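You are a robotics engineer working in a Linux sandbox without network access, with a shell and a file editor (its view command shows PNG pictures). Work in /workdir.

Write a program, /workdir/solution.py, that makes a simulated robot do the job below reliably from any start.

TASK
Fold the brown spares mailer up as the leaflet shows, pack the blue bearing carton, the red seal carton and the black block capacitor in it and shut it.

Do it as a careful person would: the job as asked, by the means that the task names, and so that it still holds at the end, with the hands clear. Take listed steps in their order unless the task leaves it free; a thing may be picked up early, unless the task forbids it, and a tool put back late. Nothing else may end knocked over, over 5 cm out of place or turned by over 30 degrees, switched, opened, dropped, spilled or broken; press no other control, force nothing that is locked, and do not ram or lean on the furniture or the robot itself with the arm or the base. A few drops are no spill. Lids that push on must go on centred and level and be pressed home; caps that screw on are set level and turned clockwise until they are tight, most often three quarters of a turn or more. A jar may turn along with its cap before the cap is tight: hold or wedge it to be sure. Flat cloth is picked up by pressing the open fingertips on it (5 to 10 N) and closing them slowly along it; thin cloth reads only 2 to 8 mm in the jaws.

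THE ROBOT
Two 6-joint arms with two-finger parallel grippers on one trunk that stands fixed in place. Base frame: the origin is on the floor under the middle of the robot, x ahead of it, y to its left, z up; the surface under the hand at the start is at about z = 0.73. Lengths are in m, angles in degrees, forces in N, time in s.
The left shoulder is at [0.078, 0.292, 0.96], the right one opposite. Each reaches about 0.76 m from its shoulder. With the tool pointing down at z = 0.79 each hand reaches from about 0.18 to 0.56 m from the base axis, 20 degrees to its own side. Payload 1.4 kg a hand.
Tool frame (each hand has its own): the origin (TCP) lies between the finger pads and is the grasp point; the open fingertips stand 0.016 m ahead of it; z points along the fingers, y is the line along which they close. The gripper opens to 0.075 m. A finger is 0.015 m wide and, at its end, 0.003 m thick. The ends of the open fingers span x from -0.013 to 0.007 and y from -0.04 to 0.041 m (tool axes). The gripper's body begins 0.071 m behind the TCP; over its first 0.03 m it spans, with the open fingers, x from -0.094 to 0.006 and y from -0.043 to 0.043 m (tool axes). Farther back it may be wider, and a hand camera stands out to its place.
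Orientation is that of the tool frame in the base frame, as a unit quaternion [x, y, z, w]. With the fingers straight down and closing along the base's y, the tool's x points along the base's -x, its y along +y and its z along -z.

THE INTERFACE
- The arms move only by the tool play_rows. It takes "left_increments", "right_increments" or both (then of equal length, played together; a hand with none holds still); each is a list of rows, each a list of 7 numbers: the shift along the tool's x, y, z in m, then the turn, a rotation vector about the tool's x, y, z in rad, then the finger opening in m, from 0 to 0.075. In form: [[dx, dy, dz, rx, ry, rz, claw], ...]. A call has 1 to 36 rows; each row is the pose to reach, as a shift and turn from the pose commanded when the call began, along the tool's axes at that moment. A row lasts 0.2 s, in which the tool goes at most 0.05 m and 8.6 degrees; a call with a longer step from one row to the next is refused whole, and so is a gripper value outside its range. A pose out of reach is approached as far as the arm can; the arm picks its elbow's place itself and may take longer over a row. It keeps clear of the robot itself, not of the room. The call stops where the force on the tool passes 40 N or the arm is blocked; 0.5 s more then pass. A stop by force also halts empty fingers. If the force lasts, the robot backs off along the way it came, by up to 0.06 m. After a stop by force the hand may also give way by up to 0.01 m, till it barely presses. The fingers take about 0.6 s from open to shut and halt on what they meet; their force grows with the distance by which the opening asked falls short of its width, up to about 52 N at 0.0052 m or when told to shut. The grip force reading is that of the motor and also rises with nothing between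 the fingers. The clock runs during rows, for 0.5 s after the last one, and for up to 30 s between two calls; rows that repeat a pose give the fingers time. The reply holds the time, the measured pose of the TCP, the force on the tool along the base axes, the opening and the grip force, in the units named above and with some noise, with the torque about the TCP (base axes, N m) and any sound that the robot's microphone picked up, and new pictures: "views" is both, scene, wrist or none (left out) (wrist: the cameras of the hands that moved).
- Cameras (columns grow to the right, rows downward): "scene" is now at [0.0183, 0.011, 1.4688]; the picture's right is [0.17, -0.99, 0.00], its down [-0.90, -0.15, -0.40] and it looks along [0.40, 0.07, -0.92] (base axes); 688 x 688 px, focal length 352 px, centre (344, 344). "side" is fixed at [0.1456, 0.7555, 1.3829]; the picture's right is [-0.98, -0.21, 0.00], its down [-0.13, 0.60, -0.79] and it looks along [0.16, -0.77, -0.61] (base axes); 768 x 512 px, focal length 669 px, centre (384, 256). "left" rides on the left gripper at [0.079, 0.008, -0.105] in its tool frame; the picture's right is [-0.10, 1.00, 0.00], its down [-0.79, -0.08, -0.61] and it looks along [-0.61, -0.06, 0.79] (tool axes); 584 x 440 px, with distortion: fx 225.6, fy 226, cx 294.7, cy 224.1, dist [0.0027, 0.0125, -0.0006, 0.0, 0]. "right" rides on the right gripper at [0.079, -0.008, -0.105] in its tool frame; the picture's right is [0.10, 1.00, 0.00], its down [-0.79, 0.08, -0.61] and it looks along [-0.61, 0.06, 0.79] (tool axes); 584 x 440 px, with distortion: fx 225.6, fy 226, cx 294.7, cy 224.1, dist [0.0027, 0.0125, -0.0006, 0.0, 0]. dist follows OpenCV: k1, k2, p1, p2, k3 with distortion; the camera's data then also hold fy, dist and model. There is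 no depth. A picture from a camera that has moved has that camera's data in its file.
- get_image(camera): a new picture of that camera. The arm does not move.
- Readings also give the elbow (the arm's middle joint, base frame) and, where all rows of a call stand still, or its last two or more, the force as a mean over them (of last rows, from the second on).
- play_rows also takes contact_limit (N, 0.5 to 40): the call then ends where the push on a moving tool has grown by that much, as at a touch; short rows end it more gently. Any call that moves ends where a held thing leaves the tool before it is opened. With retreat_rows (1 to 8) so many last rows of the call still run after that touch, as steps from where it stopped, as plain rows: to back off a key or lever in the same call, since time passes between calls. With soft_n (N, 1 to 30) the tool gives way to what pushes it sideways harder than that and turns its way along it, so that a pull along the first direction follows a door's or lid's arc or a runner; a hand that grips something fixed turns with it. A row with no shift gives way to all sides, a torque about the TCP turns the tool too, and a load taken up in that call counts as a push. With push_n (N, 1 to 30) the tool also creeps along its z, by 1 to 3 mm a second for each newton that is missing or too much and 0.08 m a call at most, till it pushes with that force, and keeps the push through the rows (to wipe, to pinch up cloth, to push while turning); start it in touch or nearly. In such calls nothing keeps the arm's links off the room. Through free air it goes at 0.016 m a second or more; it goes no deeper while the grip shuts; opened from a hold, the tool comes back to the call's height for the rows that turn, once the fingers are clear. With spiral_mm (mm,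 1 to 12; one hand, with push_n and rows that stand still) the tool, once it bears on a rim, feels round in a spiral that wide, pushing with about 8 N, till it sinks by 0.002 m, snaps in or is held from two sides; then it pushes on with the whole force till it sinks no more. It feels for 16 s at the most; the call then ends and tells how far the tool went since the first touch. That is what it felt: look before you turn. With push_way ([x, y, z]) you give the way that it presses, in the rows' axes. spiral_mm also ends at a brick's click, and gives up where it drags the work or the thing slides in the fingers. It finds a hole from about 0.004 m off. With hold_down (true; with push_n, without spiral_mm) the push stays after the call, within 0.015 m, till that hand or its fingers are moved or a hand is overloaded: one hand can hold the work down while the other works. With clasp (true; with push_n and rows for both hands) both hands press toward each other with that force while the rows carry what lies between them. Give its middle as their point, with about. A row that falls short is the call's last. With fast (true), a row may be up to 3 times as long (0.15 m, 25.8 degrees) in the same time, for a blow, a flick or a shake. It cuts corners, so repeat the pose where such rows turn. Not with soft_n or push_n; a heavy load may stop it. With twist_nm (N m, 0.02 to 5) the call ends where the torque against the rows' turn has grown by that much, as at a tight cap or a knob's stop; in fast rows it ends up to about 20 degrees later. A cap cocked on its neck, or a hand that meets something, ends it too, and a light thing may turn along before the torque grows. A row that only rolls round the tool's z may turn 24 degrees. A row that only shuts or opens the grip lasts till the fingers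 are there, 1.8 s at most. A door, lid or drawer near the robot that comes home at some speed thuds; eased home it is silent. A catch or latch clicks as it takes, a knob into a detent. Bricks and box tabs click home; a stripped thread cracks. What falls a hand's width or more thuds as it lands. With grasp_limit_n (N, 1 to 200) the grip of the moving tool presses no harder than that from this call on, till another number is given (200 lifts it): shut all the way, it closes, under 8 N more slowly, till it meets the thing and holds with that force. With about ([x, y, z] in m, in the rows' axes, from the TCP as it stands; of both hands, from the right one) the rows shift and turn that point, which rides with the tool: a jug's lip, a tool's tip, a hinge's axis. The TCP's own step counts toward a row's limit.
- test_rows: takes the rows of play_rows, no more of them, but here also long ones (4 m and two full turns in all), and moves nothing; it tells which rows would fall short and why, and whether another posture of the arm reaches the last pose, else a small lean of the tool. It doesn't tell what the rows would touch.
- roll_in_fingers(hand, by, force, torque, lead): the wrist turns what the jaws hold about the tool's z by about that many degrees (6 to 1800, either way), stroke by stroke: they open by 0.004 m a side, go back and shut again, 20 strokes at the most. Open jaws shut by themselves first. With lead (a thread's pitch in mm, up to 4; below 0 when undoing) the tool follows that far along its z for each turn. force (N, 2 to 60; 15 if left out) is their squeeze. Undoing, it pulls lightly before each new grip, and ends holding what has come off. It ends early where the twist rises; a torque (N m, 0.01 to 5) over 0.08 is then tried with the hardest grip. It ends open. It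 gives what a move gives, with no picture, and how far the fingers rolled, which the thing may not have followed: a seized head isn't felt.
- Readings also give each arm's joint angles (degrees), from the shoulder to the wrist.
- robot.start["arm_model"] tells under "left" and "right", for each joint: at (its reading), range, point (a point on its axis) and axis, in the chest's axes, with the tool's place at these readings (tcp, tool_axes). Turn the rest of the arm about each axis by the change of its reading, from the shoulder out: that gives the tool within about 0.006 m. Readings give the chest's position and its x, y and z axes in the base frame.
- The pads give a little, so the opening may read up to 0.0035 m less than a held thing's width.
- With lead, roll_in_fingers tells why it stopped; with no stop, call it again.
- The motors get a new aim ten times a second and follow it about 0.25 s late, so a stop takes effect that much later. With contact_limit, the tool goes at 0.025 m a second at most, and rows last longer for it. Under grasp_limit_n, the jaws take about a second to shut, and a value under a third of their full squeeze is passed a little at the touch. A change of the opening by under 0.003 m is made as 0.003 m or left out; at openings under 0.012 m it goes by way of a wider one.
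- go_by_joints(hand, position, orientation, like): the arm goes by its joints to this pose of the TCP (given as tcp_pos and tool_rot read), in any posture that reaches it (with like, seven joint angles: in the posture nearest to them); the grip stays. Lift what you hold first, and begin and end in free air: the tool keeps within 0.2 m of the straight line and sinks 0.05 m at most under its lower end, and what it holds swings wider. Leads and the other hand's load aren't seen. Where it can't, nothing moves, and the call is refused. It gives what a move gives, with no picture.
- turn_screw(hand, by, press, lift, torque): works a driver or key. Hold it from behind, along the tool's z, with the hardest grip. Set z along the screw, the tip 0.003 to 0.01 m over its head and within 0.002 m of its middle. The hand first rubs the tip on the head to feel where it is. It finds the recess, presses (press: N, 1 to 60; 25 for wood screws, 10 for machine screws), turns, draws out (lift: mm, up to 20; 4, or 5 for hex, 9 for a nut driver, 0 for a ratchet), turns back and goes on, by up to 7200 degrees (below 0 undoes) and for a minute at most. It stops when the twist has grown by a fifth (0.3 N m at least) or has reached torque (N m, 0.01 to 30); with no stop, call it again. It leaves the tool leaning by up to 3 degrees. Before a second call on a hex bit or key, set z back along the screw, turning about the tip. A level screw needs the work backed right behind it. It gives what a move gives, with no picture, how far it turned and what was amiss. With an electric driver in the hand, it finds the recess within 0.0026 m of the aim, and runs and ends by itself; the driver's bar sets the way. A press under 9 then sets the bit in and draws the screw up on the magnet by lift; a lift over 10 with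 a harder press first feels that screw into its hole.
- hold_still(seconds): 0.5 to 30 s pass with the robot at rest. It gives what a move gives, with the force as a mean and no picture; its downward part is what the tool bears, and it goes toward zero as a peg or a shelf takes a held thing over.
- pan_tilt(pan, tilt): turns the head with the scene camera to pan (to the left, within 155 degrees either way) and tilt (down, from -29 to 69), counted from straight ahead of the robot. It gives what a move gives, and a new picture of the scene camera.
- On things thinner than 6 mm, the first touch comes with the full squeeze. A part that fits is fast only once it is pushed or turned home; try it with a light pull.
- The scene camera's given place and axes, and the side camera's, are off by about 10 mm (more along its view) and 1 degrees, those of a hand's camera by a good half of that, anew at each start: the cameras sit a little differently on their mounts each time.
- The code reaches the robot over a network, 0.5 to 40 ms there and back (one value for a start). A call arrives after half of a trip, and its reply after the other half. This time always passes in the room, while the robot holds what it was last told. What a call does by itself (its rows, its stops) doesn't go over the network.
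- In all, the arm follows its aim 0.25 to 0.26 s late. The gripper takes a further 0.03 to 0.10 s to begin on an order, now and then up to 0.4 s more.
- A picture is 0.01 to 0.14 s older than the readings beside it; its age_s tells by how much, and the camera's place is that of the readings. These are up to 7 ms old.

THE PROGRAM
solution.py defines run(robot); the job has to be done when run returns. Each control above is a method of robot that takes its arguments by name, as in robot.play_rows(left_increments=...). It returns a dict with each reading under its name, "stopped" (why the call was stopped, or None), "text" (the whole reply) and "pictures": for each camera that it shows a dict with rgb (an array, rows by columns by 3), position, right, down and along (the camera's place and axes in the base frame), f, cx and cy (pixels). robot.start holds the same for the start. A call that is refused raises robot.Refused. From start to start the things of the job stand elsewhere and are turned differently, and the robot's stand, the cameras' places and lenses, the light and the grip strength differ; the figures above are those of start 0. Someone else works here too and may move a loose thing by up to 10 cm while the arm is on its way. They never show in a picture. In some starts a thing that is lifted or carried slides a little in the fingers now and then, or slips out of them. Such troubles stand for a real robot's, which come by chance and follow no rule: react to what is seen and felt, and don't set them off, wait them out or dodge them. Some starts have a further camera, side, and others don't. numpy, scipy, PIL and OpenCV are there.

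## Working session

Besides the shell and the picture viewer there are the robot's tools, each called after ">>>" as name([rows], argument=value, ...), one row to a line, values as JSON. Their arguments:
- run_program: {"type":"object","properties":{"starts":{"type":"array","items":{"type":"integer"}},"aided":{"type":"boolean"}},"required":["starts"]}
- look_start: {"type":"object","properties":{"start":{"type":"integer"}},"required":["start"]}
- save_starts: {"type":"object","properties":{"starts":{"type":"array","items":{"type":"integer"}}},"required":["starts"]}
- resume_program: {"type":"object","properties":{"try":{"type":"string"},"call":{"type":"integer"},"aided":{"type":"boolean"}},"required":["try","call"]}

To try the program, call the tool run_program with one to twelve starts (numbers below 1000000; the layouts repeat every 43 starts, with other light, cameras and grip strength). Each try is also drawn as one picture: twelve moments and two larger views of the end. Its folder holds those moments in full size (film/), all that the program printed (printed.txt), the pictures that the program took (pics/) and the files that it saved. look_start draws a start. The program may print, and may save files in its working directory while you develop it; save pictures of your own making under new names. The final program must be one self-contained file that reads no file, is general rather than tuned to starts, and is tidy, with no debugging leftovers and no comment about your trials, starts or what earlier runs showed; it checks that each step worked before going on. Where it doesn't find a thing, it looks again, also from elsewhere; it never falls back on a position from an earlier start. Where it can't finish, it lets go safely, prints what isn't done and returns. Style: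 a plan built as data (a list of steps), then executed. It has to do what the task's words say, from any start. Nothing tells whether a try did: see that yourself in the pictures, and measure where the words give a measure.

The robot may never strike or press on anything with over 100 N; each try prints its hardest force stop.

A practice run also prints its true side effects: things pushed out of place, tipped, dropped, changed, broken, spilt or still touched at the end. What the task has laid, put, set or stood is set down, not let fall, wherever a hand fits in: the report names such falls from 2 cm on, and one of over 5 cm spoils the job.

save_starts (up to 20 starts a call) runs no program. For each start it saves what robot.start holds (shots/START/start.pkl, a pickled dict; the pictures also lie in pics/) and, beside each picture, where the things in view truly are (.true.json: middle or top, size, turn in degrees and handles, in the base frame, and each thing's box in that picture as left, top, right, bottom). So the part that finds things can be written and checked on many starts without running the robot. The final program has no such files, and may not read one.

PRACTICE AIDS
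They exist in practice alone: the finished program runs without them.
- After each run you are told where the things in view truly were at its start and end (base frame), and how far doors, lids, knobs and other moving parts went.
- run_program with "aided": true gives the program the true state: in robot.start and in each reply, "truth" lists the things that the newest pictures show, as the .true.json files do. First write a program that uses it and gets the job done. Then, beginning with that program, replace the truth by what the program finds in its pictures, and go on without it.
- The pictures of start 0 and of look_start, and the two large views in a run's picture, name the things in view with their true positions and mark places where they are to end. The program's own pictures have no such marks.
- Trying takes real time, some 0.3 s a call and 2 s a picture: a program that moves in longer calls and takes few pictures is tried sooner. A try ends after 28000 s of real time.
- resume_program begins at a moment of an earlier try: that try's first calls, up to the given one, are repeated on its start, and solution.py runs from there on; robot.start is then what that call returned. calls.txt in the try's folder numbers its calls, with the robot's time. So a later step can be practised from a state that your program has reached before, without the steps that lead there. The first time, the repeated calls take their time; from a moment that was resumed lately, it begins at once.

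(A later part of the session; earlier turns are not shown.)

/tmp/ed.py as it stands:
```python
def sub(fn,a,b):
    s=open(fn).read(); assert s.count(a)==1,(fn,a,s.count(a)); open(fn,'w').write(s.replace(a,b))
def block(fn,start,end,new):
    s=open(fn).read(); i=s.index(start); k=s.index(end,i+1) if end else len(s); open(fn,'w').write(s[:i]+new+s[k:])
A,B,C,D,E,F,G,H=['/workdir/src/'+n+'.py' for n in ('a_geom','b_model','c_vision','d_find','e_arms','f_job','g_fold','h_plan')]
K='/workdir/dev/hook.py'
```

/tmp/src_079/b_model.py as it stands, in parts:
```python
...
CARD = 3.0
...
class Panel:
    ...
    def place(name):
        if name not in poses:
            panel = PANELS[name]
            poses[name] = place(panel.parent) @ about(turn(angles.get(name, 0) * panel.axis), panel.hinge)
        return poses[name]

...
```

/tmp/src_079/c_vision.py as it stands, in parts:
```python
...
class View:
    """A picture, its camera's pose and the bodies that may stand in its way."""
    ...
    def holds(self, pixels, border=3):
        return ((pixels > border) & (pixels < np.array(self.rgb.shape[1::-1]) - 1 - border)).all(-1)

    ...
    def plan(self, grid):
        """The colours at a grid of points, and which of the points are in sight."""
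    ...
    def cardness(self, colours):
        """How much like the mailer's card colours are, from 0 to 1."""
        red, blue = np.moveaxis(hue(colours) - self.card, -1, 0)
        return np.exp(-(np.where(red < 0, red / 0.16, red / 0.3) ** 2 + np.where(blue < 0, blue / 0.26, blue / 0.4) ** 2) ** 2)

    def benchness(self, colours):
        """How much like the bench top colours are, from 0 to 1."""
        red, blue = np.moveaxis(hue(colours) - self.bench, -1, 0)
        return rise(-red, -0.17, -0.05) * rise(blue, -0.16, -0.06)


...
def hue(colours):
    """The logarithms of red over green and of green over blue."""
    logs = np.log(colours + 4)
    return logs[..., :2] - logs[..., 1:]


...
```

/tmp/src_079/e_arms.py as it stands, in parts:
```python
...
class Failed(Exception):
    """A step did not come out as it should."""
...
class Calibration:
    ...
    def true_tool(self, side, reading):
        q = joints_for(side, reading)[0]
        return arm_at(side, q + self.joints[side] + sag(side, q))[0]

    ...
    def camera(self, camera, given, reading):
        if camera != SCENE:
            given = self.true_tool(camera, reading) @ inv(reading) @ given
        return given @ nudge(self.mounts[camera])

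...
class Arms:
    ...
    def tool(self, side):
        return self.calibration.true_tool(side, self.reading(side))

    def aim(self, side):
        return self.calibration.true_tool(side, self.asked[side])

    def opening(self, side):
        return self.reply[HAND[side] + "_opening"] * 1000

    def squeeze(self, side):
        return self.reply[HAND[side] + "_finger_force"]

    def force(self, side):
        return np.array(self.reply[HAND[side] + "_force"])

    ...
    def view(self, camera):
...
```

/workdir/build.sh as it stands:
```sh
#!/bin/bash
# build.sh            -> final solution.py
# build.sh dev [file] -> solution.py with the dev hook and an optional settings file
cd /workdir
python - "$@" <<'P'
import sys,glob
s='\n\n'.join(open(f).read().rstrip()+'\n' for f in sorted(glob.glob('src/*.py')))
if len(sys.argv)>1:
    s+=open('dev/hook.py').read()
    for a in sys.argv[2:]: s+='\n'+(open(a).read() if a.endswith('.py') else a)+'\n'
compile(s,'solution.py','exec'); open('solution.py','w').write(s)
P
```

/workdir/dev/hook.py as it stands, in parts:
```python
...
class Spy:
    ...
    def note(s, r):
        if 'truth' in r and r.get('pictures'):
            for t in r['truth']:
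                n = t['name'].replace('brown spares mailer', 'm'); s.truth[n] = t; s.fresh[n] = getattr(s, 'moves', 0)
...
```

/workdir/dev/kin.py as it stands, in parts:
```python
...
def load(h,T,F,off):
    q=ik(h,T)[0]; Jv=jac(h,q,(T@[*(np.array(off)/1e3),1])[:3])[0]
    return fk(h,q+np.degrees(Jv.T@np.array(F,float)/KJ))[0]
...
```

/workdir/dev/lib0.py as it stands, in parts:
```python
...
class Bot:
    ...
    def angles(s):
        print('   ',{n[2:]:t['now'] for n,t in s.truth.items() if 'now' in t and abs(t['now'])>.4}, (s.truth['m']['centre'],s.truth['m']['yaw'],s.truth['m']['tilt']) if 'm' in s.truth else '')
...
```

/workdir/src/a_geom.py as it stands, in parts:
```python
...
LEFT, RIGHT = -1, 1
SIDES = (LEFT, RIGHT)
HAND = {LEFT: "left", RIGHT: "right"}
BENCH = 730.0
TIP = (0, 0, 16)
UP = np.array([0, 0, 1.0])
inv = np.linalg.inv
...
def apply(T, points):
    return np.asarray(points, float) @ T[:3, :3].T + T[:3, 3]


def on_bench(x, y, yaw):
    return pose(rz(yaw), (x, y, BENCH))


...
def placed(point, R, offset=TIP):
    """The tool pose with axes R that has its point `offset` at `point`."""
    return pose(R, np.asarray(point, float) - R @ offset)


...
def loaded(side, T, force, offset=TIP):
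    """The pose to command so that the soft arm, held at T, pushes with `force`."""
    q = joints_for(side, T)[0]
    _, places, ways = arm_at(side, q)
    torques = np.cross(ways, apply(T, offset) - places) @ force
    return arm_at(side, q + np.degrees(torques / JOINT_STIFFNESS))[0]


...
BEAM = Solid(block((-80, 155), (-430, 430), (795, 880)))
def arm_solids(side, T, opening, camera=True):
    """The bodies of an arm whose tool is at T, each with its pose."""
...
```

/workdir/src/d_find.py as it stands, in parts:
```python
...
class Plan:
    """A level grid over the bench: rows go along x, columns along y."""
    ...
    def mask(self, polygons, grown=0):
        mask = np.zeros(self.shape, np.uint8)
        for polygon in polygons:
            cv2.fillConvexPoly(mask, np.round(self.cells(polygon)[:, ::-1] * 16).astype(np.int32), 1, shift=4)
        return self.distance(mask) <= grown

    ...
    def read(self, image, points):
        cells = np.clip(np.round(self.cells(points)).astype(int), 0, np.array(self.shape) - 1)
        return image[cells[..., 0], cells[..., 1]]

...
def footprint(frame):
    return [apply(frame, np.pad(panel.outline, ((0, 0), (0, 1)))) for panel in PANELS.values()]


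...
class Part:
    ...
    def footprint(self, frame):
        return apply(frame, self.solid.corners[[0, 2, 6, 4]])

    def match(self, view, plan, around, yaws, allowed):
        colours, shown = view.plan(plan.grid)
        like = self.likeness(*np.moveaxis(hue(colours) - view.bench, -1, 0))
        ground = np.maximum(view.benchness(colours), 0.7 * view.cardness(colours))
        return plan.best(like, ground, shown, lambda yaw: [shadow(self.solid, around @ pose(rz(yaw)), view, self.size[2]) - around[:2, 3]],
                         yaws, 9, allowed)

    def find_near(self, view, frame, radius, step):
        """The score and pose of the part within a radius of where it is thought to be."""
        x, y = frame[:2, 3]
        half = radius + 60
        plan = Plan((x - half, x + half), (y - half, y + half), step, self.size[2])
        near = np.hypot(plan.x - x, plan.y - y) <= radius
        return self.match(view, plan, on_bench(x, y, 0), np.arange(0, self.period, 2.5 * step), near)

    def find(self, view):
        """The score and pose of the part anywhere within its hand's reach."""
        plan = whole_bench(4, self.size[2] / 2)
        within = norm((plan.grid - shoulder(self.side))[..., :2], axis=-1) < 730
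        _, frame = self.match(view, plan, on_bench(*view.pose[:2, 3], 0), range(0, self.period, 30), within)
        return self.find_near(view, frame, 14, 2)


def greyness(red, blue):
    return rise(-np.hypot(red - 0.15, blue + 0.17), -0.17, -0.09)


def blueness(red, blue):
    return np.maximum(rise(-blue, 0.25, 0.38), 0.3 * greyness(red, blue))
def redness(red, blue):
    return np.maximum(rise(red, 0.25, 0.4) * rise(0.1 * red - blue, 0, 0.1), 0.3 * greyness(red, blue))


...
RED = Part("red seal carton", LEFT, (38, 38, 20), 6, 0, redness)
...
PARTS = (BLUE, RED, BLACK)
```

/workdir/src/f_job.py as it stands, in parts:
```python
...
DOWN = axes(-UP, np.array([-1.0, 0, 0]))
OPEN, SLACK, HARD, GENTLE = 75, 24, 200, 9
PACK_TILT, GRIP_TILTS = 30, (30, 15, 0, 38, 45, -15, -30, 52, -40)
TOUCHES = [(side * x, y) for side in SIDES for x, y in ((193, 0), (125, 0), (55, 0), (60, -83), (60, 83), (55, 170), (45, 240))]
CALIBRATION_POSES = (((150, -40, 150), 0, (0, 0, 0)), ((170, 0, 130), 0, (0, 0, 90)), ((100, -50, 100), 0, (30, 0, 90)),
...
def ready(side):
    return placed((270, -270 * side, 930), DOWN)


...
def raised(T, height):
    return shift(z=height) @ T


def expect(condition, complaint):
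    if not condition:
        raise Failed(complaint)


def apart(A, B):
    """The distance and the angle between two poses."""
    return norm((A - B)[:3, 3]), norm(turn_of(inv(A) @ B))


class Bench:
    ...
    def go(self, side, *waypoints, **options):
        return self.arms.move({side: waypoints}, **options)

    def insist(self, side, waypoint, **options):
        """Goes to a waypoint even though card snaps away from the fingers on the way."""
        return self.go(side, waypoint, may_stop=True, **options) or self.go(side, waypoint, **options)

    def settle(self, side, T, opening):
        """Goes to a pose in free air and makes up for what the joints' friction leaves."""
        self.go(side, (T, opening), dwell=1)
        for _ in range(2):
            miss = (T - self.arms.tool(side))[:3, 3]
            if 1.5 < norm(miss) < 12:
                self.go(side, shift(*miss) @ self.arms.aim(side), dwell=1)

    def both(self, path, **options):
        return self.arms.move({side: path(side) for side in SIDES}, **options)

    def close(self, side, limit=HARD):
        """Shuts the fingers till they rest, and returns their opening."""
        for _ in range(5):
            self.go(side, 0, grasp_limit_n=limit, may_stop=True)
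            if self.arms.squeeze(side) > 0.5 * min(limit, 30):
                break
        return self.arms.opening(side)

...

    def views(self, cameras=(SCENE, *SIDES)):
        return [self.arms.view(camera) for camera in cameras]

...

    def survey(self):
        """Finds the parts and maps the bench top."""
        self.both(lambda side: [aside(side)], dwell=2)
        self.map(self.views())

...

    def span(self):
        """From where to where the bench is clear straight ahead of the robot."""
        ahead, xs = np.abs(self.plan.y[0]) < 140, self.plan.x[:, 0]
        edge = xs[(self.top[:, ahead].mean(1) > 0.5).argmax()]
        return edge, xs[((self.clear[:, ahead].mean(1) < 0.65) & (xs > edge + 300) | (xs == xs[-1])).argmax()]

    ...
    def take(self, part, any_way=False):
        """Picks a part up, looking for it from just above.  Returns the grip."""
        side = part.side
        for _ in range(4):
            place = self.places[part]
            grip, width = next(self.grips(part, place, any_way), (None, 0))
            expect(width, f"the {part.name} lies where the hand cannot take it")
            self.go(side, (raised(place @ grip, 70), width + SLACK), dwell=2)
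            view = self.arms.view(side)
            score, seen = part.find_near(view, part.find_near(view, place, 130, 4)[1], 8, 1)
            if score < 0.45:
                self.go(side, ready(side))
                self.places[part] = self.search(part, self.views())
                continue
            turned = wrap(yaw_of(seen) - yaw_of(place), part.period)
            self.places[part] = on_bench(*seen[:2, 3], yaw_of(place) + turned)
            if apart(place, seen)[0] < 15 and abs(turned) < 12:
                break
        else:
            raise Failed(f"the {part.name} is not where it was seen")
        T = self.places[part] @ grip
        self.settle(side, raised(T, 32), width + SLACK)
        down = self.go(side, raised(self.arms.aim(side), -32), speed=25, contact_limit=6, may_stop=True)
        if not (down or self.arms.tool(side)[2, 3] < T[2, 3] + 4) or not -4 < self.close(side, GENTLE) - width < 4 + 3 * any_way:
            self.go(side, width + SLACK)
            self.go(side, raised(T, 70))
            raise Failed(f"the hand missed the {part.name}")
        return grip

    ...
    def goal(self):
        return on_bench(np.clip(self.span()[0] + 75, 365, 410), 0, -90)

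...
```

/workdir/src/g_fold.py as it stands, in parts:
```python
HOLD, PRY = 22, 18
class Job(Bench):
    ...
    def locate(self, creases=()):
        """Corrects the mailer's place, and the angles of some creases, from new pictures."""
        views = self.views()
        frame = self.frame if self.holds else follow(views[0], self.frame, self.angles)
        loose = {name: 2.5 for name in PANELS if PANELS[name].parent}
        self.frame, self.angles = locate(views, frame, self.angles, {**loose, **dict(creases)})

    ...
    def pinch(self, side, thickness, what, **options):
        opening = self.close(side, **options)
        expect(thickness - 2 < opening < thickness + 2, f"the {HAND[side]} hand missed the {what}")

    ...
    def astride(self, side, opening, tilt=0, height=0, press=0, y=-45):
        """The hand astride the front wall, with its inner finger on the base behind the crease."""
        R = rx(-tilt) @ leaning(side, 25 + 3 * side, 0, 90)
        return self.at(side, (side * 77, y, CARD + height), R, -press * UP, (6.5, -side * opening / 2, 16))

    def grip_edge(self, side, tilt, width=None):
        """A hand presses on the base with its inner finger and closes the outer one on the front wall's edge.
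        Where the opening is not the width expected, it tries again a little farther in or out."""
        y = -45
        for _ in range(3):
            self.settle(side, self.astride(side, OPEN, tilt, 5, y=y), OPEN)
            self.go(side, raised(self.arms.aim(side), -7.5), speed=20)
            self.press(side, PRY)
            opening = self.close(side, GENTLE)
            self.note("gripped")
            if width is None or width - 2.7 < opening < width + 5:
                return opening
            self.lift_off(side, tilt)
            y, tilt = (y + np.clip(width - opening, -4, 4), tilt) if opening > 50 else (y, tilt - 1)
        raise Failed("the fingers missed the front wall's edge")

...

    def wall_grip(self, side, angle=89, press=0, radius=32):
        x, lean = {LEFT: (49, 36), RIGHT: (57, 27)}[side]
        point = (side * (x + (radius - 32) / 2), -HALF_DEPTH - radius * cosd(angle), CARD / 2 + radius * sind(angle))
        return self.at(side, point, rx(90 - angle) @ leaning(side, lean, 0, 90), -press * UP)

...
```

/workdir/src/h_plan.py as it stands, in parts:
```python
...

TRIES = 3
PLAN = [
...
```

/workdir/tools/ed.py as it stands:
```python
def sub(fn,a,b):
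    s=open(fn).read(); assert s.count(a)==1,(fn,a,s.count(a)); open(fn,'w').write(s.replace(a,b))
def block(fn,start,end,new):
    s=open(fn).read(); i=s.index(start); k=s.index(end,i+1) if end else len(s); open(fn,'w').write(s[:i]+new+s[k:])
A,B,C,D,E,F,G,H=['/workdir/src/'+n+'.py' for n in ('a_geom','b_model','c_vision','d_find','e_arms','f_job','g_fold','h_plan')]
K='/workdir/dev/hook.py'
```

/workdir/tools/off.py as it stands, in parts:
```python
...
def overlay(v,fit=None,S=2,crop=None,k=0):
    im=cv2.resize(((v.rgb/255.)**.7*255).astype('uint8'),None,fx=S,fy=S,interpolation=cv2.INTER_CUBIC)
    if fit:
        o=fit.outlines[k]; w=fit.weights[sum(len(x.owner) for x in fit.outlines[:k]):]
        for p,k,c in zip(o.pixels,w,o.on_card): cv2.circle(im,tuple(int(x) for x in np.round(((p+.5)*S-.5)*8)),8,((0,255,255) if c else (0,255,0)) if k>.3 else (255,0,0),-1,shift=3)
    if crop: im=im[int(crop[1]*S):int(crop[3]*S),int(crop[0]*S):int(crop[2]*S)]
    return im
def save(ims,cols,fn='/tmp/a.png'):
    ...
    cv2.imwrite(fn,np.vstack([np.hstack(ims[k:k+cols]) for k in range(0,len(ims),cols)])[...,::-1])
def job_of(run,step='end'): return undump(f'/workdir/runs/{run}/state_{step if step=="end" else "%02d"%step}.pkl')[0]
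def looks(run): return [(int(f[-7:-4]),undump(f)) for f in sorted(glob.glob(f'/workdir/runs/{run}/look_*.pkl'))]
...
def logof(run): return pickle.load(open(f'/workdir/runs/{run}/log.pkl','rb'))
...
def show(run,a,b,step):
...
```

>>> run_program(starts=[29,0,5], aided=true)

```text
start 29: the program ran to its end; ended at 286 s after 228 calls; force stops 1, the hardest at 40 N; side effects: none; picture: runs/081_start29/film.png
truly, at the start (base frame, m): brown spares mailer middle [0.42, -0.002, 0.731], turned -89.0 degrees; blue bearing carton middle [0.528, 0.243, 0.738], turned 72.0 degrees; brown spares mailer inside top [0.424, -0.002, 0.733], turned -89.0 degrees; red seal carton middle [0.53, 0.33, 0.74], turned -118.0 degrees; black block capacitor middle [0.648, -0.285, 0.739], turned 131.0 degrees; brown spares mailer right front ear middle [0.341, -0.116, 0.731], turned to -0.0 degrees (shut 90.0, open 0.0); brown spares mailer right wall top middle [0.424, -0.161, 0.731], turned to -0.0 degrees (shut 90.0, open 0.0); brown spares mailer right outer wall middle [0.423, -0.127, 0.731], turned to -0.0 degrees (shut 90.0, open 0.0); brown spares mailer right inner wall middle [0.425, -0.195, 0.731], turned to -0.0 degrees (shut 90.0, open 0.0); brown spares mailer right back ear middle [0.504, -0.112, 0.731], turned to 0.0 degrees (shut 90.0, open 0.0); brown spares mailer front wall middle [0.337, -0.004, 0.731], turned to 0.0 degrees (shut 90.0, open 0.0); brown spares mailer back wall middle [0.503, 0.001, 0.731], turned to -0.0 degrees (shut 90.0, open 0.0); brown spares mailer right lid wing middle [0.587, -0.102, 0.731], turned to 0.0 degrees (shut 90.0, open 0.0); large former block middle [0.42, 0.49, 0.736], turned -8.0 degrees;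 brown spares mailer left front ear middle [0.335, 0.109, 0.731], turned to -0.0 degrees (shut 90.0, open 0.0); brown spares mailer lid middle [0.584, 0.003, 0.731], turned to -0.0 degrees (shut 90.0, open 0.0)
truly, at the end (base frame, m): brown spares mailer middle [0.375, 0.027, 0.732], turned -93.0 degrees; blue bearing carton middle [0.528, 0.243, 0.738], turned 72.0 degrees; brown spares mailer inside top [0.379, 0.027, 0.733], turned -93.0 degrees; red seal carton middle [0.53, 0.33, 0.74], turned -118.0 degrees; black block capacitor middle [0.586, -0.287, 0.739], turned 138.0 degrees; brown spares mailer left front ear middle [0.311, 0.143, 0.755], turned to 0.0 degrees (shut 90.0, open 0.0); brown spares mailer left inner wall middle [0.386, 0.22, 0.732], turned to 0.1 degrees (shut 90.0, open 0.0); brown spares mailer right inner wall middle [0.364, -0.167, 0.732], turned to 0.1 degrees (shut 90.0, open 0.0); brown spares mailer left wall top middle [0.384, 0.187, 0.732], turned to -0.1 degrees (shut 90.0, open 0.0); brown spares mailer right front ear middle [0.299, -0.082, 0.755], turned to 1.3 degrees (shut 90.0, open 0.0); brown spares mailer right wall top middle [0.366, -0.133, 0.732], turned to -0.1 degrees (shut 90.0, open 0.0); brown spares mailer left outer wall middle [0.382, 0.152, 0.732], turned to 0.0 degrees (shut 90.0, open 0.0); brown spares mailer right outer wall middle [0.368, -0.098, 0.732], turned to 0.0 degrees (shut 90.0, open 0.0); brown spares mailer front wall middle [0.304, 0.031, 0.756], turned to 50.9 degrees (shut 90.0, open 0.0); brown spares mailer left back ear middle [0.462, 0.135, 0.732], turned to 0.1 degrees (shut 90.0, open 0.0); brown spares mailer right back ear middle [0.45, -0.09, 0.732], turned to 0.1 degrees (shut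 90.0, open 0.0)
truly, parts that move: brown spares mailer right front ear turns from 90 (shut) to 0 (open) degrees: -0 at the start, -0 to 2.3 on the way, 1.3 at the end; brown spares mailer right wall top turns from 90 (shut) to 0 (open) degrees: -0 at the start, -0.1 to -0 on the way, -0.1 at the end; brown spares mailer right outer wall turns from 90 (shut) to 0 (open) degrees: -0 at the start, -0 to -0 on the way, 0 at the end; brown spares mailer right inner wall turns from 90 (shut) to 0 (open) degrees: -0 at the start, -0 to 0.1 on the way, 0.1 at the end; brown spares mailer right back ear turns from 90 (shut) to 0 (open) degrees: 0 at the start, 0 to 0.1 on the way, 0.1 at the end; brown spares mailer front wall turns from 90 (shut) to 0 (open) degrees: 0 at the start, 0 to 90.9 on the way, 50.9 at the end; brown spares mailer back wall turns from 90 (shut) to 0 (open) degrees: -0 at the start, -0 to -0 on the way, 0 at the end; brown spares mailer right lid wing turns from 90 (shut) to 0 (open) degrees: 0 at the start, 0 to 0 on the way, 0 at the end
   [76] gripped:  r67.0[3,-3,14]
   [80] 9: front17  r64.0[0,-3,14]
   [86] gripped:  l63.7[0,0,14] r64.0[1,-3,16]
   [87] REACH right row 1 (row 1: the arm can't take that pose from this posture; short by 0.0 m and 3.0 degrees)
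   [93] 28: front48  l57.4[-1,-5,12] r74.9[0,-3,6]
   [100] gripped:  l57.4[0,-3,12] r38.0[0,1,6]
   [107] STOP stopped in row 1 (right hand): the force on the tool passed its limit at 40 N (the readings are from
   [108] STOP stopped in row 2 (right hand): the held thing left the tool; the commanded pose is now the measured 
7 [65-111] FAIL 372,-2,-89/376,8,-88 front4/91 :: raise the front wall: stopped in row 2 (right hand): the held thing left the tool; the commanded pose is now the measured one
   [115] STOP stopped in row 1 (right hand): the held thing left the tool; the commanded pose is now the measured 
   [143] gripped: front58  r27.1[2,-1,9]
   [150] gripped: front60  r24.8[3,-2,16]
   [159] gripped: front56  r30.4[4,-1,11]
7 [135-165] FAIL 371,-1,-89/374,21,-91 front-14/51 :: raise the front wall: the fingers missed the front wall's edge
   [197] gripped: front64  r21.8[0,-1,7]
   [204] gripped:  r23.8[3,-1,11]
   [211] gripped: front60  r27.1[1,0,9]
7 [189-217] FAIL 372,6,-92/375,27,-93 front-37/51 :: raise the front wall: the fingers missed the front wall's edge
UNDONE ['raise the front wall']

start 0: the program ran to its end; ended at 112 s after 102 calls; force stops 0; side effects: none; picture: runs/081_start0/film.png
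truly, at the start (base frame, m): brown spares mailer middle [0.31, 0.027, 0.731], turned -28.0 degrees; blue bearing carton middle [0.213, 0.225, 0.738], turned -56.0 degrees; brown spares mailer inside top [0.312, 0.031, 0.733], turned -28.0 degrees; red seal carton middle [0.424, 0.333, 0.74], turned 143.0 degrees; black block capacitor middle [0.219, -0.125, 0.739], turned -113.0 degrees; brown spares mailer front wall middle [0.271, -0.045, 0.731], turned to 0.0 degrees (shut 90.0, open 0.0); brown spares mailer left front ear middle [0.173, 0.009, 0.731], turned to -0.0 degrees (shut 90.0, open 0.0); brown spares mailer right front ear middle [0.37, -0.098, 0.731], turned to -0.0 degrees (shut 90.0, open 0.0); brown spares mailer left outer wall middle [0.2, 0.087, 0.731], turned to -0.0 degrees (shut 90.0, open 0.0); brown spares mailer back wall middle [0.35, 0.1, 0.731], turned to -0.0 degrees (shut 90.0, open 0.0); brown spares mailer right outer wall middle [0.42, -0.032, 0.731], turned to -0.0 degrees (shut 90.0, open 0.0); brown spares mailer left wall top middle [0.17, 0.104, 0.731], turned to -0.0 degrees (shut 90.0, open 0.0); brown spares mailer left back ear middle [0.25, 0.153, 0.731], turned to 0.0 degrees (shut 90.0, open 0.0); brown spares mailer right wall top middle [0.451, -0.049, 0.731], turned to -0.0 degrees (shut 90.0, open 0.0); brown spares mailer right back ear middle [0.448, 0.045, 0.731], turned to 0.0 degrees (shut 90.0, open 0.0); brown spares mailer left inner wall middle [0.14, 0.12, 0.731], turned to -0.0 degrees (shut 90.0, open 0.0)
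truly, at the end (base frame, m): brown spares mailer middle [0.31, 0.027, 0.731], turned -28.0 degrees; blue bearing carton middle [0.52, 0.284, 0.738], turned -3.0 degrees; brown spares mailer inside top [0.312, 0.031, 0.733], turned -28.0 degrees; red seal carton middle [0.498, 0.365, 0.74], turned 147.0 degrees; black block capacitor middle [0.219, -0.125, 0.739], turned -113.0 degrees; brown spares mailer left lid wing middle [0.296, 0.222, 0.731], turned to 0.0 degrees (shut 90.0, open 0.0); brown spares mailer left back ear middle [0.25, 0.153, 0.731], turned to 0.0 degrees (shut 90.0, open 0.0); brown spares mailer lid middle [0.389, 0.172, 0.731], turned to -0.0 degrees (shut 90.0, open 0.0); brown spares mailer tuck flap middle [0.426, 0.24, 0.731], turned to -0.0 degrees (shut 90.0, open 0.0); brown spares mailer back wall middle [0.35, 0.1, 0.731], turned to -0.0 degrees (shut 90.0, open 0.0); brown spares mailer left wall top middle [0.17, 0.104, 0.731], turned to -0.0 degrees (shut 90.0, open 0.0); brown spares mailer left outer wall middle [0.2, 0.087, 0.731], turned to -0.0 degrees (shut 90.0, open 0.0); brown spares mailer left inner wall middle [0.14, 0.12, 0.731], turned to -0.0 degrees (shut 90.0, open 0.0); brown spares mailer right front ear middle [0.37, -0.098, 0.731], turned to -0.0 degrees (shut 90.0, open 0.0); brown spares mailer front wall middle [0.271, -0.045, 0.731], turned to 0.0 degrees (shut 90.0, open 0.0); brown spares mailer right lid wing middle [0.481, 0.122, 0.731], turned to 0.0 degrees (shut 90.0, open 0.0)
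truly, parts that move: brown spares mailer front wall turns from 90 (shut) to 0 (open) degrees: 0 at the start, 0 to 0 on the way, 0 at the end; brown spares mailer left front ear turns from 90 (shut) to 0 (open) degrees: -0 at the start, -0 to -0 on the way, -0 at the end; brown spares mailer right front ear turns from 90 (shut) to 0 (open) degrees: -0 at the start, -0 to -0 on the way, -0 at the end; brown spares mailer left outer wall turns from 90 (shut) to 0 (open) degrees: -0 at the start, -0 to -0 on the way, -0 at the end; brown spares mailer back wall turns from 90 (shut) to 0 (open) degrees: -0 at the start, -0 to -0 on the way, -0 at the end; brown spares mailer right outer wall turns from 90 (shut) to 0 (open) degrees: -0 at the start, -0 to -0 on the way, -0 at the end; brown spares mailer left wall top turns from 90 (shut) to 0 (open) degrees: -0 at the start, -0 to -0 on the way, -0 at the end; brown spares mailer left back ear turns from 90 (shut) to 0 (open) degrees: 0 at the start, 0 to 0 on the way, 0 at the end
4 [47-62] FAIL 312,27,-28/310,27,-28 :: move the red seal carton aside: the hand missed the red seal carton
4 [69-78] FAIL 312,27,-28/310,27,-28 :: move the red seal carton aside: the red seal carton is not to be seen
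4 [84-93] FAIL 312,27,-28/310,27,-28 :: move the red seal carton aside: the red seal carton is not to be seen
UNDONE ['move the red seal carton aside']

start 5: the program ran to its end; ended at 372 s after 294 calls; force stops 1, the hardest at 42 N; side effects: none; picture: runs/081_start5/film.png
truly, at the start (base frame, m): brown spares mailer middle [0.219, 0.015, 0.731], turned -90.0 degrees; blue bearing carton middle [0.466, 0.137, 0.738], turned -54.0 degrees; brown spares mailer inside top [0.223, 0.015, 0.733], turned -90.0 degrees; red seal carton middle [0.365, 0.256, 0.74], turned 113.0 degrees; black block capacitor middle [0.304, -0.255, 0.739], turned 109.0 degrees; brown spares mailer right back ear middle [0.301, -0.097, 0.731], turned to 0.0 degrees (shut 90.0, open 0.0); brown spares mailer left lid wing middle [0.384, 0.121, 0.731], turned to 0.0 degrees (shut 90.0, open 0.0); brown spares mailer right lid wing middle [0.384, -0.09, 0.731], turned to 0.0 degrees (shut 90.0, open 0.0); brown spares mailer left back ear middle [0.301, 0.128, 0.731], turned to 0.0 degrees (shut 90.0, open 0.0); brown spares mailer back wall middle [0.303, 0.015, 0.731], turned to -0.0 degrees (shut 90.0, open 0.0); brown spares mailer lid middle [0.384, 0.015, 0.731], turned to -0.0 degrees (shut 90.0, open 0.0); brown spares mailer right outer wall middle [0.22, -0.11, 0.731], turned to -0.0 degrees (shut 90.0, open 0.0); brown spares mailer right wall top middle [0.22, -0.145, 0.731], turned to -0.0 degrees (shut 90.0, open 0.0); brown spares mailer left wall top middle [0.219, 0.175, 0.731], turned to -0.0 degrees (shut 90.0, open 0.0); brown spares mailer left outer wall middle [0.219, 0.14, 0.731], turned to -0.0 degrees (shut 90.0, open 0.0); brown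 spares mailer left inner wall middle [0.219, 0.209, 0.731], turned to -0.0 degrees (shut 90.0, open 0.0)
truly, at the end (base frame, m): brown spares mailer middle [0.413, -0.009, 0.732], turned -89.0 degrees; blue bearing carton middle [0.511, 0.186, 0.738], turned -103.0 degrees; brown spares mailer inside top [0.417, -0.009, 0.733], turned -89.0 degrees; red seal carton middle [0.516, 0.29, 0.74], turned 90.0 degrees; black block capacitor middle [0.487, -0.261, 0.739], turned -175.0 degrees; brown spares mailer left inner wall middle [0.411, 0.185, 0.732], turned to 0.1 degrees (shut 90.0, open 0.0); brown spares mailer left front ear middle [0.33, 0.103, 0.732], turned to 0.1 degrees (shut 90.0, open 0.0); brown spares mailer left wall top middle [0.411, 0.151, 0.732], turned to -0.1 degrees (shut 90.0, open 0.0); brown spares mailer right front ear middle [0.332, -0.122, 0.732], turned to 0.1 degrees (shut 90.0, open 0.0); brown spares mailer right inner wall middle [0.415, -0.203, 0.732], turned to 0.0 degrees (shut 90.0, open 0.0); brown spares mailer left outer wall middle [0.412, 0.116, 0.732], turned to 0.0 degrees (shut 90.0, open 0.0); brown spares mailer right wall top middle [0.414, -0.169, 0.732], turned to -0.0 degrees (shut 90.0, open 0.0); brown spares mailer right outer wall middle [0.414, -0.134, 0.732], turned to 0.0 degrees (shut 90.0, open 0.0); large former block middle [0.27, 0.49, 0.736], turned -8.0 degrees; brown spares mailer left back ear middle [0.493, 0.105, 0.732], turned to 0.2 degrees (shut 90.0, open 0.0); brown spares mailer front wall middle [0.33, -0.01, 0.732], turned to -0.0 degrees (shut 90.0, open 0.0)
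truly, parts that move: brown spares mailer right back ear turns from 90 (shut) to 0 (open) degrees: 0 at the start, 0 to 0.1 on the way, 0.1 at the end; brown spares mailer left lid wing turns from 90 (shut) to 0 (open) degrees: 0 at the start, 0 to 0.1 on the way, 0.1 at the end; brown spares mailer right lid wing turns from 90 (shut) to 0 (open) degrees: 0 at the start, 0 to 0.1 on the way, 0.1 at the end; brown spares mailer left back ear turns from 90 (shut) to 0 (open) degrees: 0 at the start, 0 to 0.2 on the way, 0.2 at the end; brown spares mailer back wall turns from 90 (shut) to 0 (open) degrees: -0 at the start, -0 to -0 on the way, -0 at the end; brown spares mailer lid turns from 90 (shut) to 0 (open) degrees: -0 at the start, -0 to -0 on the way, 0 at the end; brown spares mailer right outer wall turns from 90 (shut) to 0 (open) degrees: -0 at the start, -0 to -0 on the way, 0 at the end; brown spares mailer right wall top turns from 90 (shut) to 0 (open) degrees: -0 at the start, -0 to -0 on the way, -0 at the end
4 [45-59] FAIL 218,25,-87/219,15,-90 :: move the red seal carton aside: the hand missed the red seal carton
   [134] gripped:  
   [144] gripped:  
   [149] STOP stopped in row 2 (right hand): the force on the tool passed its limit at 42 N (the readings are from
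7 [123-152] FAIL 353,-2,-87/383,-13,-88 front3/-0 feR5/0 :: raise the front wall: stopped in row 2 (right hand): the force on the tool passed its limit at 42 N (the readings are from after the stop); the commanded pose is now the measured one
   [186] gripped:  r36.3[2,-3,8]
   [195] gripped:  r12.9[1,-2,8]
   [205] gripped:  
7 [176-211] FAIL 374,-0,-87/402,-6,-88 front3/0 :: raise the front wall: the fingers missed the front wall's edge
   [259] gripped:  r59.2[2,-4,14]
   [268] gripped:  r14.8[0,-4,9]
   [277] gripped:  
7 [248-283] FAIL 374,-2,-88/413,-9,-89 front3/-0 :: raise the front wall: the fingers missed the front wall's edge
UNDONE ['raise the front wall']
```

```bash
cd /workdir; python - <<'P'
exec(open('/workdir/tools/off.py').read())
show('081_start5',124,150,7); print()
show('081_start29',94,110,7)
P
```

```text
124 l[-72,-82,75] o75.1 g0 F[0,-2,-1] r[71,-82,76] o75.1 g0 F[0,0,1] 
128 r[73,-83,10] o75.1 g0 F[0,-1,0] 
129 r[73,-84,5] o74.7 g0 F[8,1,27] 
130 r[72,-84,6] o74.7 g0 F[10,0,24] 
131 r[71,-83,6] o75.1 g0 F[9,-1,15] 
132 r[72,-83,6] o75.1 g0 F[8,-2,18] 
133 r[59,-74,9] o0.0 g15 F[0,1,0] 
135 r[59,-72,9] o74.7 g0 F[-1,0,-1] 
136 r[60,-71,10] o74.7 g0 F[1,0,0] 
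137 r[73,-83,11] o74.7 g0 F[0,0,0] 
138 r[73,-84,9] o74.7 g0 F[1,1,1] 
139 r[74,-85,5] o74.7 g0 F[9,0,32] 
140 r[72,-84,6] o74.7 g0 F[11,-2,25] 
141 r[70,-84,7] o74.7 g0 F[12,-2,24] 
142 r[44,-57,22] o74.7 g0 F[0,0,1] 
143 r[40,-55,23] o0.0 g12 F[1,0,0] 
145 r[40,-56,23] o75.1 g0 F[0,1,0] 
146 r[40,-56,26] o75.1 g0 F[-1,0,-1] 
147 r[73,-83,12] o75.1 g0 F[1,0,0] 
148 r[73,-83,8] o75.1 g0 F[0,0,1] 
149 r[73,-83,7] o74.7 g0 F[2,0,5] 

94 r[74,-78,7] o74.2 g0 F[3,-6,20] 
95 r[73,-78,8] o74.9 g0 F[-1,0,1] 
96 r[74,-80,10] o74.9 g0 F[0,0,-1] 
97 r[74,-80,7] o74.6 g0 F[3,-4,12] 
98 r[76,-80,6] o74.6 g0 F[3,-4,20] 
99 r[74,-67,5] o38.0 g7 F[0,1,6] 
101 l[-73,-75,23] o73.9 g0 F[0,-4,16] 
102 l[-72,-76,27] o74.9 g0 F[-1,-1,0] 
103 l[-71,-82,15] o74.9 g0 F[1,1,-1] 
104 l[-273,-96,199] o74.9 g0 F[0,0,-1] 
105 r[75,-45,2] o30.7 g2 F[5,-3,27] 
106 r[76,-46,2] o14.9 g2 F[4,-5,29] 
107 r[73,-50,6] o3.6 g3 F[2,-1,14] 
108 r[72,-49,6] o2.3 g54 F[1,0,4] 
```

```bash
cd /workdir; cat >> tools/off.py <<'P'
def wshow(run,a,b,step):
    j=job_of(run,step)
    for n,nm,kw,r in logof(run):
        if nm=='play_rows' and a<=n<=b:
            j.arms.reply=r; o=f'{n} '
            for g in SIDES:
                if HAND[g]+'_increments' in kw: o+=f"{HAND[g][0]}{np.round(apply(j.arms.tool(g),TIP)-(0,0,BENCH)).astype(int).tolist()} o{j.arms.opening(g):.1f} g{j.arms.squeeze(g):.0f} F{np.round(j.arms.force(g)).astype(int).tolist()} "
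            print(o.replace(', ',','))
P
python - <<'P'
exec(open('/workdir/tools/off.py').read())
for run,a,b in (('081_start0',47,62),('081_start5',45,59)):
    wshow(run,a,b,4); print([(n,[round(x*1e3) for x in L['truth'].get('red seal carton',{}).get('centre',[])],L['truth'].get('red seal carton',{}).get('yaw')) for n,L in looks(run) if n<100], np.round(job_of(run,4).places[RED][:2,3]))
P
ls runs/081_start0/pics | tr '\n' ' '
```

```text
47 l[273,268,199] o67.8 g0 F[0,0,1] 
48 l[419,330,75] o63.8 g0 F[0,0,0] 
50 l[416,335,38] o63.8 g0 F[0,-1,0] 
51 l[419,336,38] o63.8 g0 F[0,0,0] 
52 l[421,336,5] o63.8 g0 F[0,0,0] 
53 l[421,336,5] o0.0 g0 F[0,0,-1] 
54 l[421,336,5] o0.0 g0 F[0,0,0] 
55 l[421,336,5] o0.0 g0 F[0,0,1] 
56 l[421,336,5] o0.0 g0 F[0,1,1] 
57 l[421,336,5] o0.0 g0 F[0,-1,0] 
58 l[421,336,5] o61.6 g0 F[-1,0,-1] 
59 l[420,335,75] o61.6 g0 F[0,0,-1] 
[(36, [424, 333, 740], 143.0), (62, [498, 365, 740], 147.0), (75, [498, 365, 740], 147.0), (78, [498, 365, 740], 147.0), (90, [498, 365, 740], 147.0), (93, [498, 365, 740], 147.0)] [420. 332.]
45 l[271,270,201] o68.1 g0 F[0,1,0] 
46 l[351,274,77] o61.1 g0 F[-1,-1,1] 
48 l[353,272,38] o61.1 g0 F[0,-1,0] 
49 l[353,272,6] o61.1 g0 F[0,0,1] 
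50 l[353,273,6] o0.7 g0 F[-1,-1,0] 
51 l[353,273,6] o0.7 g0 F[0,0,0] 
52 l[353,273,6] o0.7 g0 F[0,-1,0] 
53 l[353,273,6] o0.7 g0 F[0,0,0] 
54 l[353,273,6] o0.7 g0 F[0,-1,0] 
55 l[353,273,6] o62.2 g0 F[1,0,0] 
56 l[352,272,75] o62.2 g0 F[0,0,0] 
[(36, [365, 256, 740], 113.0), (59, [451, 211, 740], 118.0), (93, [516, 290, 740], 90.0)] [352. 274.]
000_left.json 000_left.png 000_right.json 000_right.png 000_scene.json 000_scene.png 000_side.json 000_side.png 002_scene.json 002_scene.png 003_scene.json 003_scene.png 004_scene.json 004_scene.png 005_left.json 005_left.png 006_right.json 006_right.png 008_left.json 008_left.png 009_right.json 009_right.png 012_left.json 012_left.png 013_right.json 013_right.png 015_left.json 015_left.png 016_right.json 016_right.png 019_left.json 019_left.png 020_right.json 020_right.png 022_left.json 022_left.png 023_right.json 023_right.png 025_left.json 025_left.png 026_right.json 026_right.png 029_left.json 029_left.png 030_right.json 030_right.png 032_left.json 032_left.png 033_right.json 033_right.png 036_scene.json 036_scene.png 039_scene.json 039_scene.png 040_left.json 040_left.png 041_right.json 041_right.png 044_left.json 044_left.png 058_left.json 058_left.png 071_scene.json 071_scene.png 072_left.json 072_left.png 073_right.json 073_right.png 083_left.json 083_left.png 086_scene.json 086_scene.png 087_left.json 087_left.png 088_right.json 088_right.png 089_scene.json 089_scene.png 090_left.json 090_left.png 091_right.json 091_right.png 100_left.json 100_left.png 102_scene.json 102_scene.png 103_left.json 103_left.png 104_right.json 104_right.png 105_scene.json 105_scene.png 106_left.json 106_left.png 107_right.json 107_right.png 114_scene.json 114_scene.png 115_left.json 115_left.png 116_right.json 116_right.png 
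```

```bash
cd /workdir; python - <<'P'
exec(open('/workdir/tools/off.py').read())
L=dict(looks('081_start0')); V=L[75]['views']
for v in V:
    s,f=RED.find(v); print(round(s,2),np.round(f[:2,3]),round(RED.find_near(v,on_bench(498,365,0),14,2)[0],2))
im=cv2.imread('runs/081_start0/pics/083_left.png')[...,::-1]
save([overlay(V[0],S=1,crop=(0,100,584,540)),overlay(V[1],S=1),im],3)
P
```

```text
0.05 [ 224. -126.] -0.81
0.1 [388. 556.] -0.67
0.18 [ 222. -124.] -0.37
```

View /tmp/a.png

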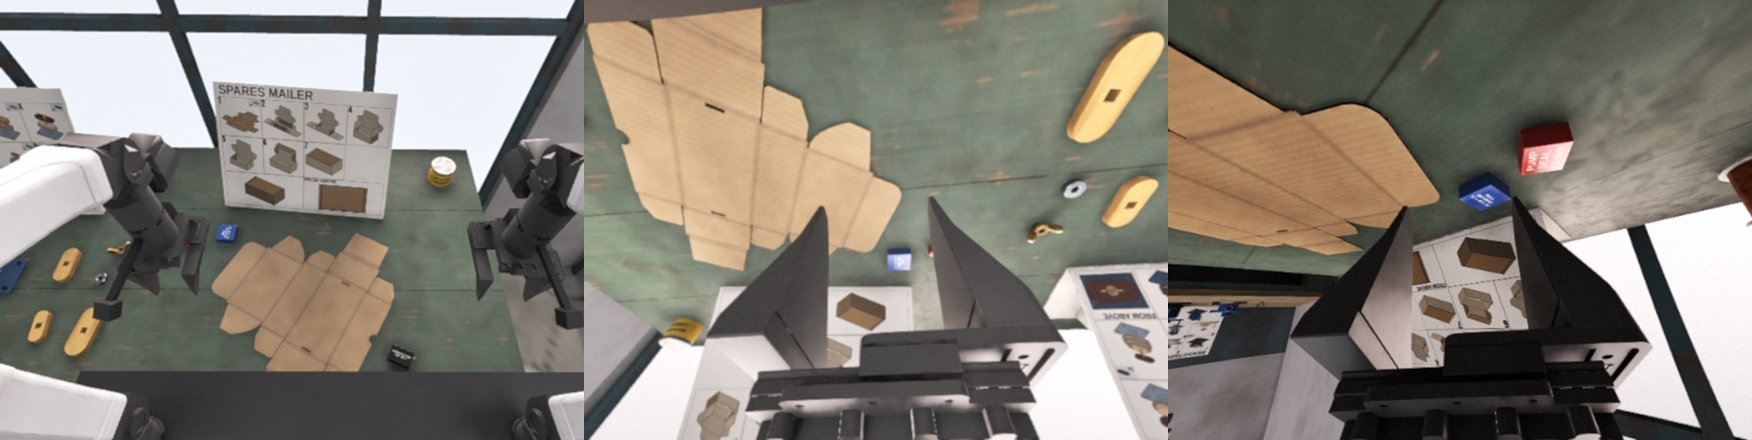

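```bash
cd /workdir; cat >> tools/off.py <<'P'
def view_of(run,pic,step='end',opening=62):
    j=job_of(run,step); d=json.load(open(f'/workdir/runs/{run}/pics/{pic}.json')); d['rgb']=cv2.imread(f'/workdir/runs/{run}/pics/{pic}.png')[...,::-1]
    v=View(d); side=LEFT if 'left' in pic else RIGHT; o=[w for w in looks(run)[0][1]['views'] if w.camera==side][0]
    v.camera=side; v.reading=v.given@inv(inv(o.reading)@o.given); c=j.arms.calibration; v.pose=c.camera(side,v.given,v.reading)
    v.blockers=[(BEAM,np.eye(4))]+arm_solids(side,c.true_tool(side,v.reading),opening,False); v.bench,v.card=j.arms.hues[side]; return v
P
python - <<'P'
exec(open('/workdir/tools/off.py').read())
v=view_of('081_start0','083_left'); print(v.bench,v.card)
s,f=RED.find_near(v,on_bench(420,332,143),130,4); print(s,f[:2,3]); print(RED.find_near(v,f,8,1)[0],RED.find_near(v,on_bench(496,363,0),10,1)[0])
pl=Plan((400,600),(260,460),1,20); c,sh=v.plan(pl.grid); like=redness(*np.moveaxis(hue(c)-v.bench,-1,0)); g=np.maximum(v.benchness(c),.7*v.cardness(c))
g3=lambda a:(np.repeat(a[...,None],3,2)*255).astype('uint8')
save([cv2.resize(x,None,fx=2,fy=2) for x in ((c/255)**.7*255).astype('uint8')[None].tolist()[:0]+[((c/255)**.7*255).astype('uint8'),g3(like),g3(g),g3(sh*1.)]],4)
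P
```

```text
[-0.1  0.2] [0.2 0.3]
0.28335106 [482. 366.]
0.30696058 0.31071007
```

View /tmp/a.png

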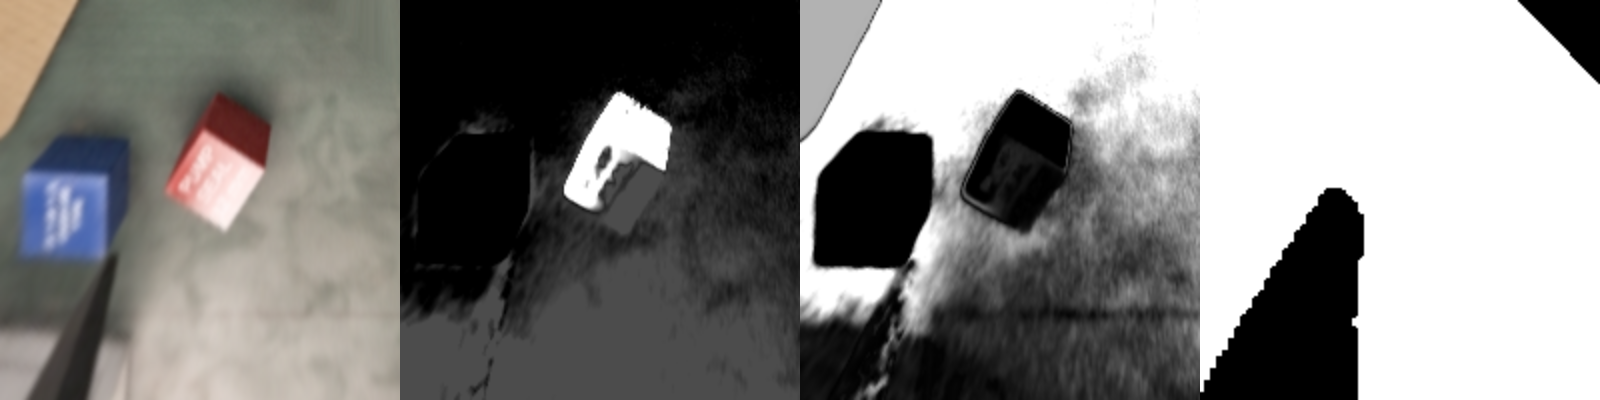

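```bash
cd /workdir; python - <<'P'
exec(open('/workdir/tools/ed.py').read())
sub(D,"ground = np.maximum(view.benchness(colours), 0.7 * view.cardness(colours))","ground = np.maximum(view.benchness(colours), 0.7 * np.maximum(view.cardness(colours), 1 - like))")
block(F,'    def survey(self','    def span(self','''    def find_parts(self, parts):
        """Finds parts anywhere on the bench, from other postures if need be.  Returns the last views."""
        for x, y, z in LOOKOUTS:
            self.both(lambda side: [placed((x, -y * side, z), DOWN)], dwell=2)
            views = self.views()
            found = {part: part.search(views) for part in parts}
            self.places.update({part: place for part, (score, place) in found.items() if score > 0.45})
            parts = [part for part in parts if found[part][0] <= 0.45]
            if not parts:
                return views
        raise Failed(f"the {parts[0].name} is not to be seen")

    def survey(self):
        """Finds the parts and maps the bench top."""
        plan, views = self.plan, self.find_parts(PARTS)
        bare = np.any([(view.benchness(colours) > 0.75) & shown for view in views
                       for colours, shown in [view.plan(plan.grid)]], axis=0)
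        bare = cv2.medianBlur(bare.astype(np.uint8), 3)
        _, labels, stats, _ = cv2.connectedComponentsWithStats(cv2.morphologyEx(bare, cv2.MORPH_OPEN, np.ones((3, 3))))
        points = plan.grid[(labels > 0) & (stats[labels, cv2.CC_STAT_AREA] * plan.step ** 2 > 2e4)][:, :2]
        expect(len(points), "the bench is not to be seen")
        ours = plan.mask(footprint(self.frame) + [part.footprint(T) for part, T in self.places.items()], 15)
        self.top = plan.mask([points[ConvexHull(points).vertices]])
        self.clear = self.top & (ours | (bare > 0))

''')
sub(D,'''        return self.find_near(view, frame, 14, 2)
''','''        return self.find_near(view, frame, 14, 2)

    def search(self, views):
        """The score and pose of the part, where the views have their say on each other's best guesses."""
        guesses = [self.find(view)[1] for view in views]
        checks = [[self.find_near(view, guess, 14, 2) for view in views] for guess in guesses]
        return max(max(checks, key=lambda check: sum(max(score, 0) ** 2 for score, _ in check)), key=lambda pair: pair[0])
''')
sub(F,'''            if score < 0.45:
                self.go(side, ready(side))
                self.places[part] = self.search(part, self.views())
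                continue''','''            if score < 0.35:
                self.go(side, ready(side))
                self.find_parts([part])
                continue''')
sub(F,"TOUCHES =","LOOKOUTS = ((270, 330, 970), (250, 130, 985), (420, 250, 985))\nTOUCHES =")
sub(F,'''        return self.go(side, waypoint, may_stop=True, **options) or self.go(side, waypoint, **options)''','''        return any(self.go(side, waypoint, may_stop=True, **options) for _ in range(3))''')
sub(F,"if self.arms.squeeze(side) > 0.5 * min(limit, 30):","if self.arms.squeeze(side) > 0.5 * min(limit, 30) or self.arms.opening(side) < 1:")
sub(F,'''    def views(self''','''    def land(self, side, T, force):
        """Lowers the open hand till it feels the card near T, and bears down there.  Returns the height over T."""
        self.settle(side, raised(T, 4.5), OPEN)
        for _ in range(7):
            self.go(side, raised(self.arms.aim(side), -1.5), speed=20)
            if self.arms.force(side)[2] > 4:
                break
        height = (self.arms.tool(side) - T)[2, 3]
        self.go(side, loaded(side, raised(T, height), -force * UP), speed=40, dwell=1)
        return height

    def views(self''')
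block(G,'    def grip_edge(self','    def wall_grip(self','''    def grip_edge(self, side, tilt, width):
        """A hand presses on the base with its inner finger and closes the outer one on the front wall's edge.  Where
        the opening is not the width expected, it tries a little farther in or out.  Returns its height and place."""
        y = -45
        for _ in range(3):
            height = self.land(side, self.astride(side, OPEN, tilt, y=y), PRY)
            opening = self.close(side, GENTLE)
            self.note(f"gripped {height:.1f}")
            if width - 3 < opening < 73 or 8 < opening < 50:
                return height, y
            self.lift_off(side, tilt)
            y, tilt = (y + np.clip(width - opening, -4, 4), tilt) if opening > 50 else (y, tilt - 1)
        raise Failed("the fingers missed the front wall's edge")

    def lift_off(self, side, tilt):
        self.go(side, OPEN, grasp_limit_n=HARD, may_stop=True)
        self.insist(side, raised(self.arms.tool(side), 3), speed=60)
        self.go(side, self.astride(side, OPEN, tilt, 8))

    def raise_front(self):
        """The hands take turns at gripping the wall's edge and tipping it up over their inner finger, till the right
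        one can shut on the wall, which stands it up."""
        self.both(lambda side: [(self.astride(side, OPEN, 0, 70), OPEN)], dwell=2, grasp_limit_n=HARD)
        self.locate()
        expect(apart(self.frame, self.goal())[0] < 30, "the blank was moved")
        turns = ((RIGHT, -2.6, 9, 67.5), (LEFT, 2, 28, 64), (RIGHT, 2, 28, 40), (LEFT, 2, 32, 40), (RIGHT, 2, 2, 40))
        for number, (side, start, end, width) in enumerate(turns):
            height, y = self.grip_edge(side, start, width)
            if number:
                self.lift_off(-side, 2)
            if side == RIGHT and self.arms.opening(side) < 58:
                break
            for tilt in np.interp((0.4, 0.7, 1), (0, 1), (start, end)):
                self.go(side, self.astride(side, self.arms.opening(side), tilt, height, PRY, y),
                        spin=12, dwell=1, grasp_limit_n=GENTLE, may_stop=True)
            self.note(end)
            expect(self.arms.opening(side) > 25, "the front wall's edge slipped from the fingers")
        self.go(LEFT, self.astride(LEFT, OPEN, 2, 90), ready(LEFT))
        for opening, y in ((30, -46), (15, -47), (3, -48)):
            opening = min(opening, self.arms.opening(RIGHT))
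            self.insist(RIGHT, (self.astride(RIGHT, opening, 1, height + 1, 7, y), opening), speed=40, grasp_limit_n=HARD)
        self.pinch(RIGHT, CARD, "front wall")
        self.angles["front"], self.holds[RIGHT] = 90, "front"

''')
sub(H,"TRIES = 3","TRIES = 4")
P
./build.sh dev "NOTES=lambda i: i in (7,15,28)" "VERBOSE=lambda i: i in (7,15,17,21,27,28)"
```

```text
(no output)
```

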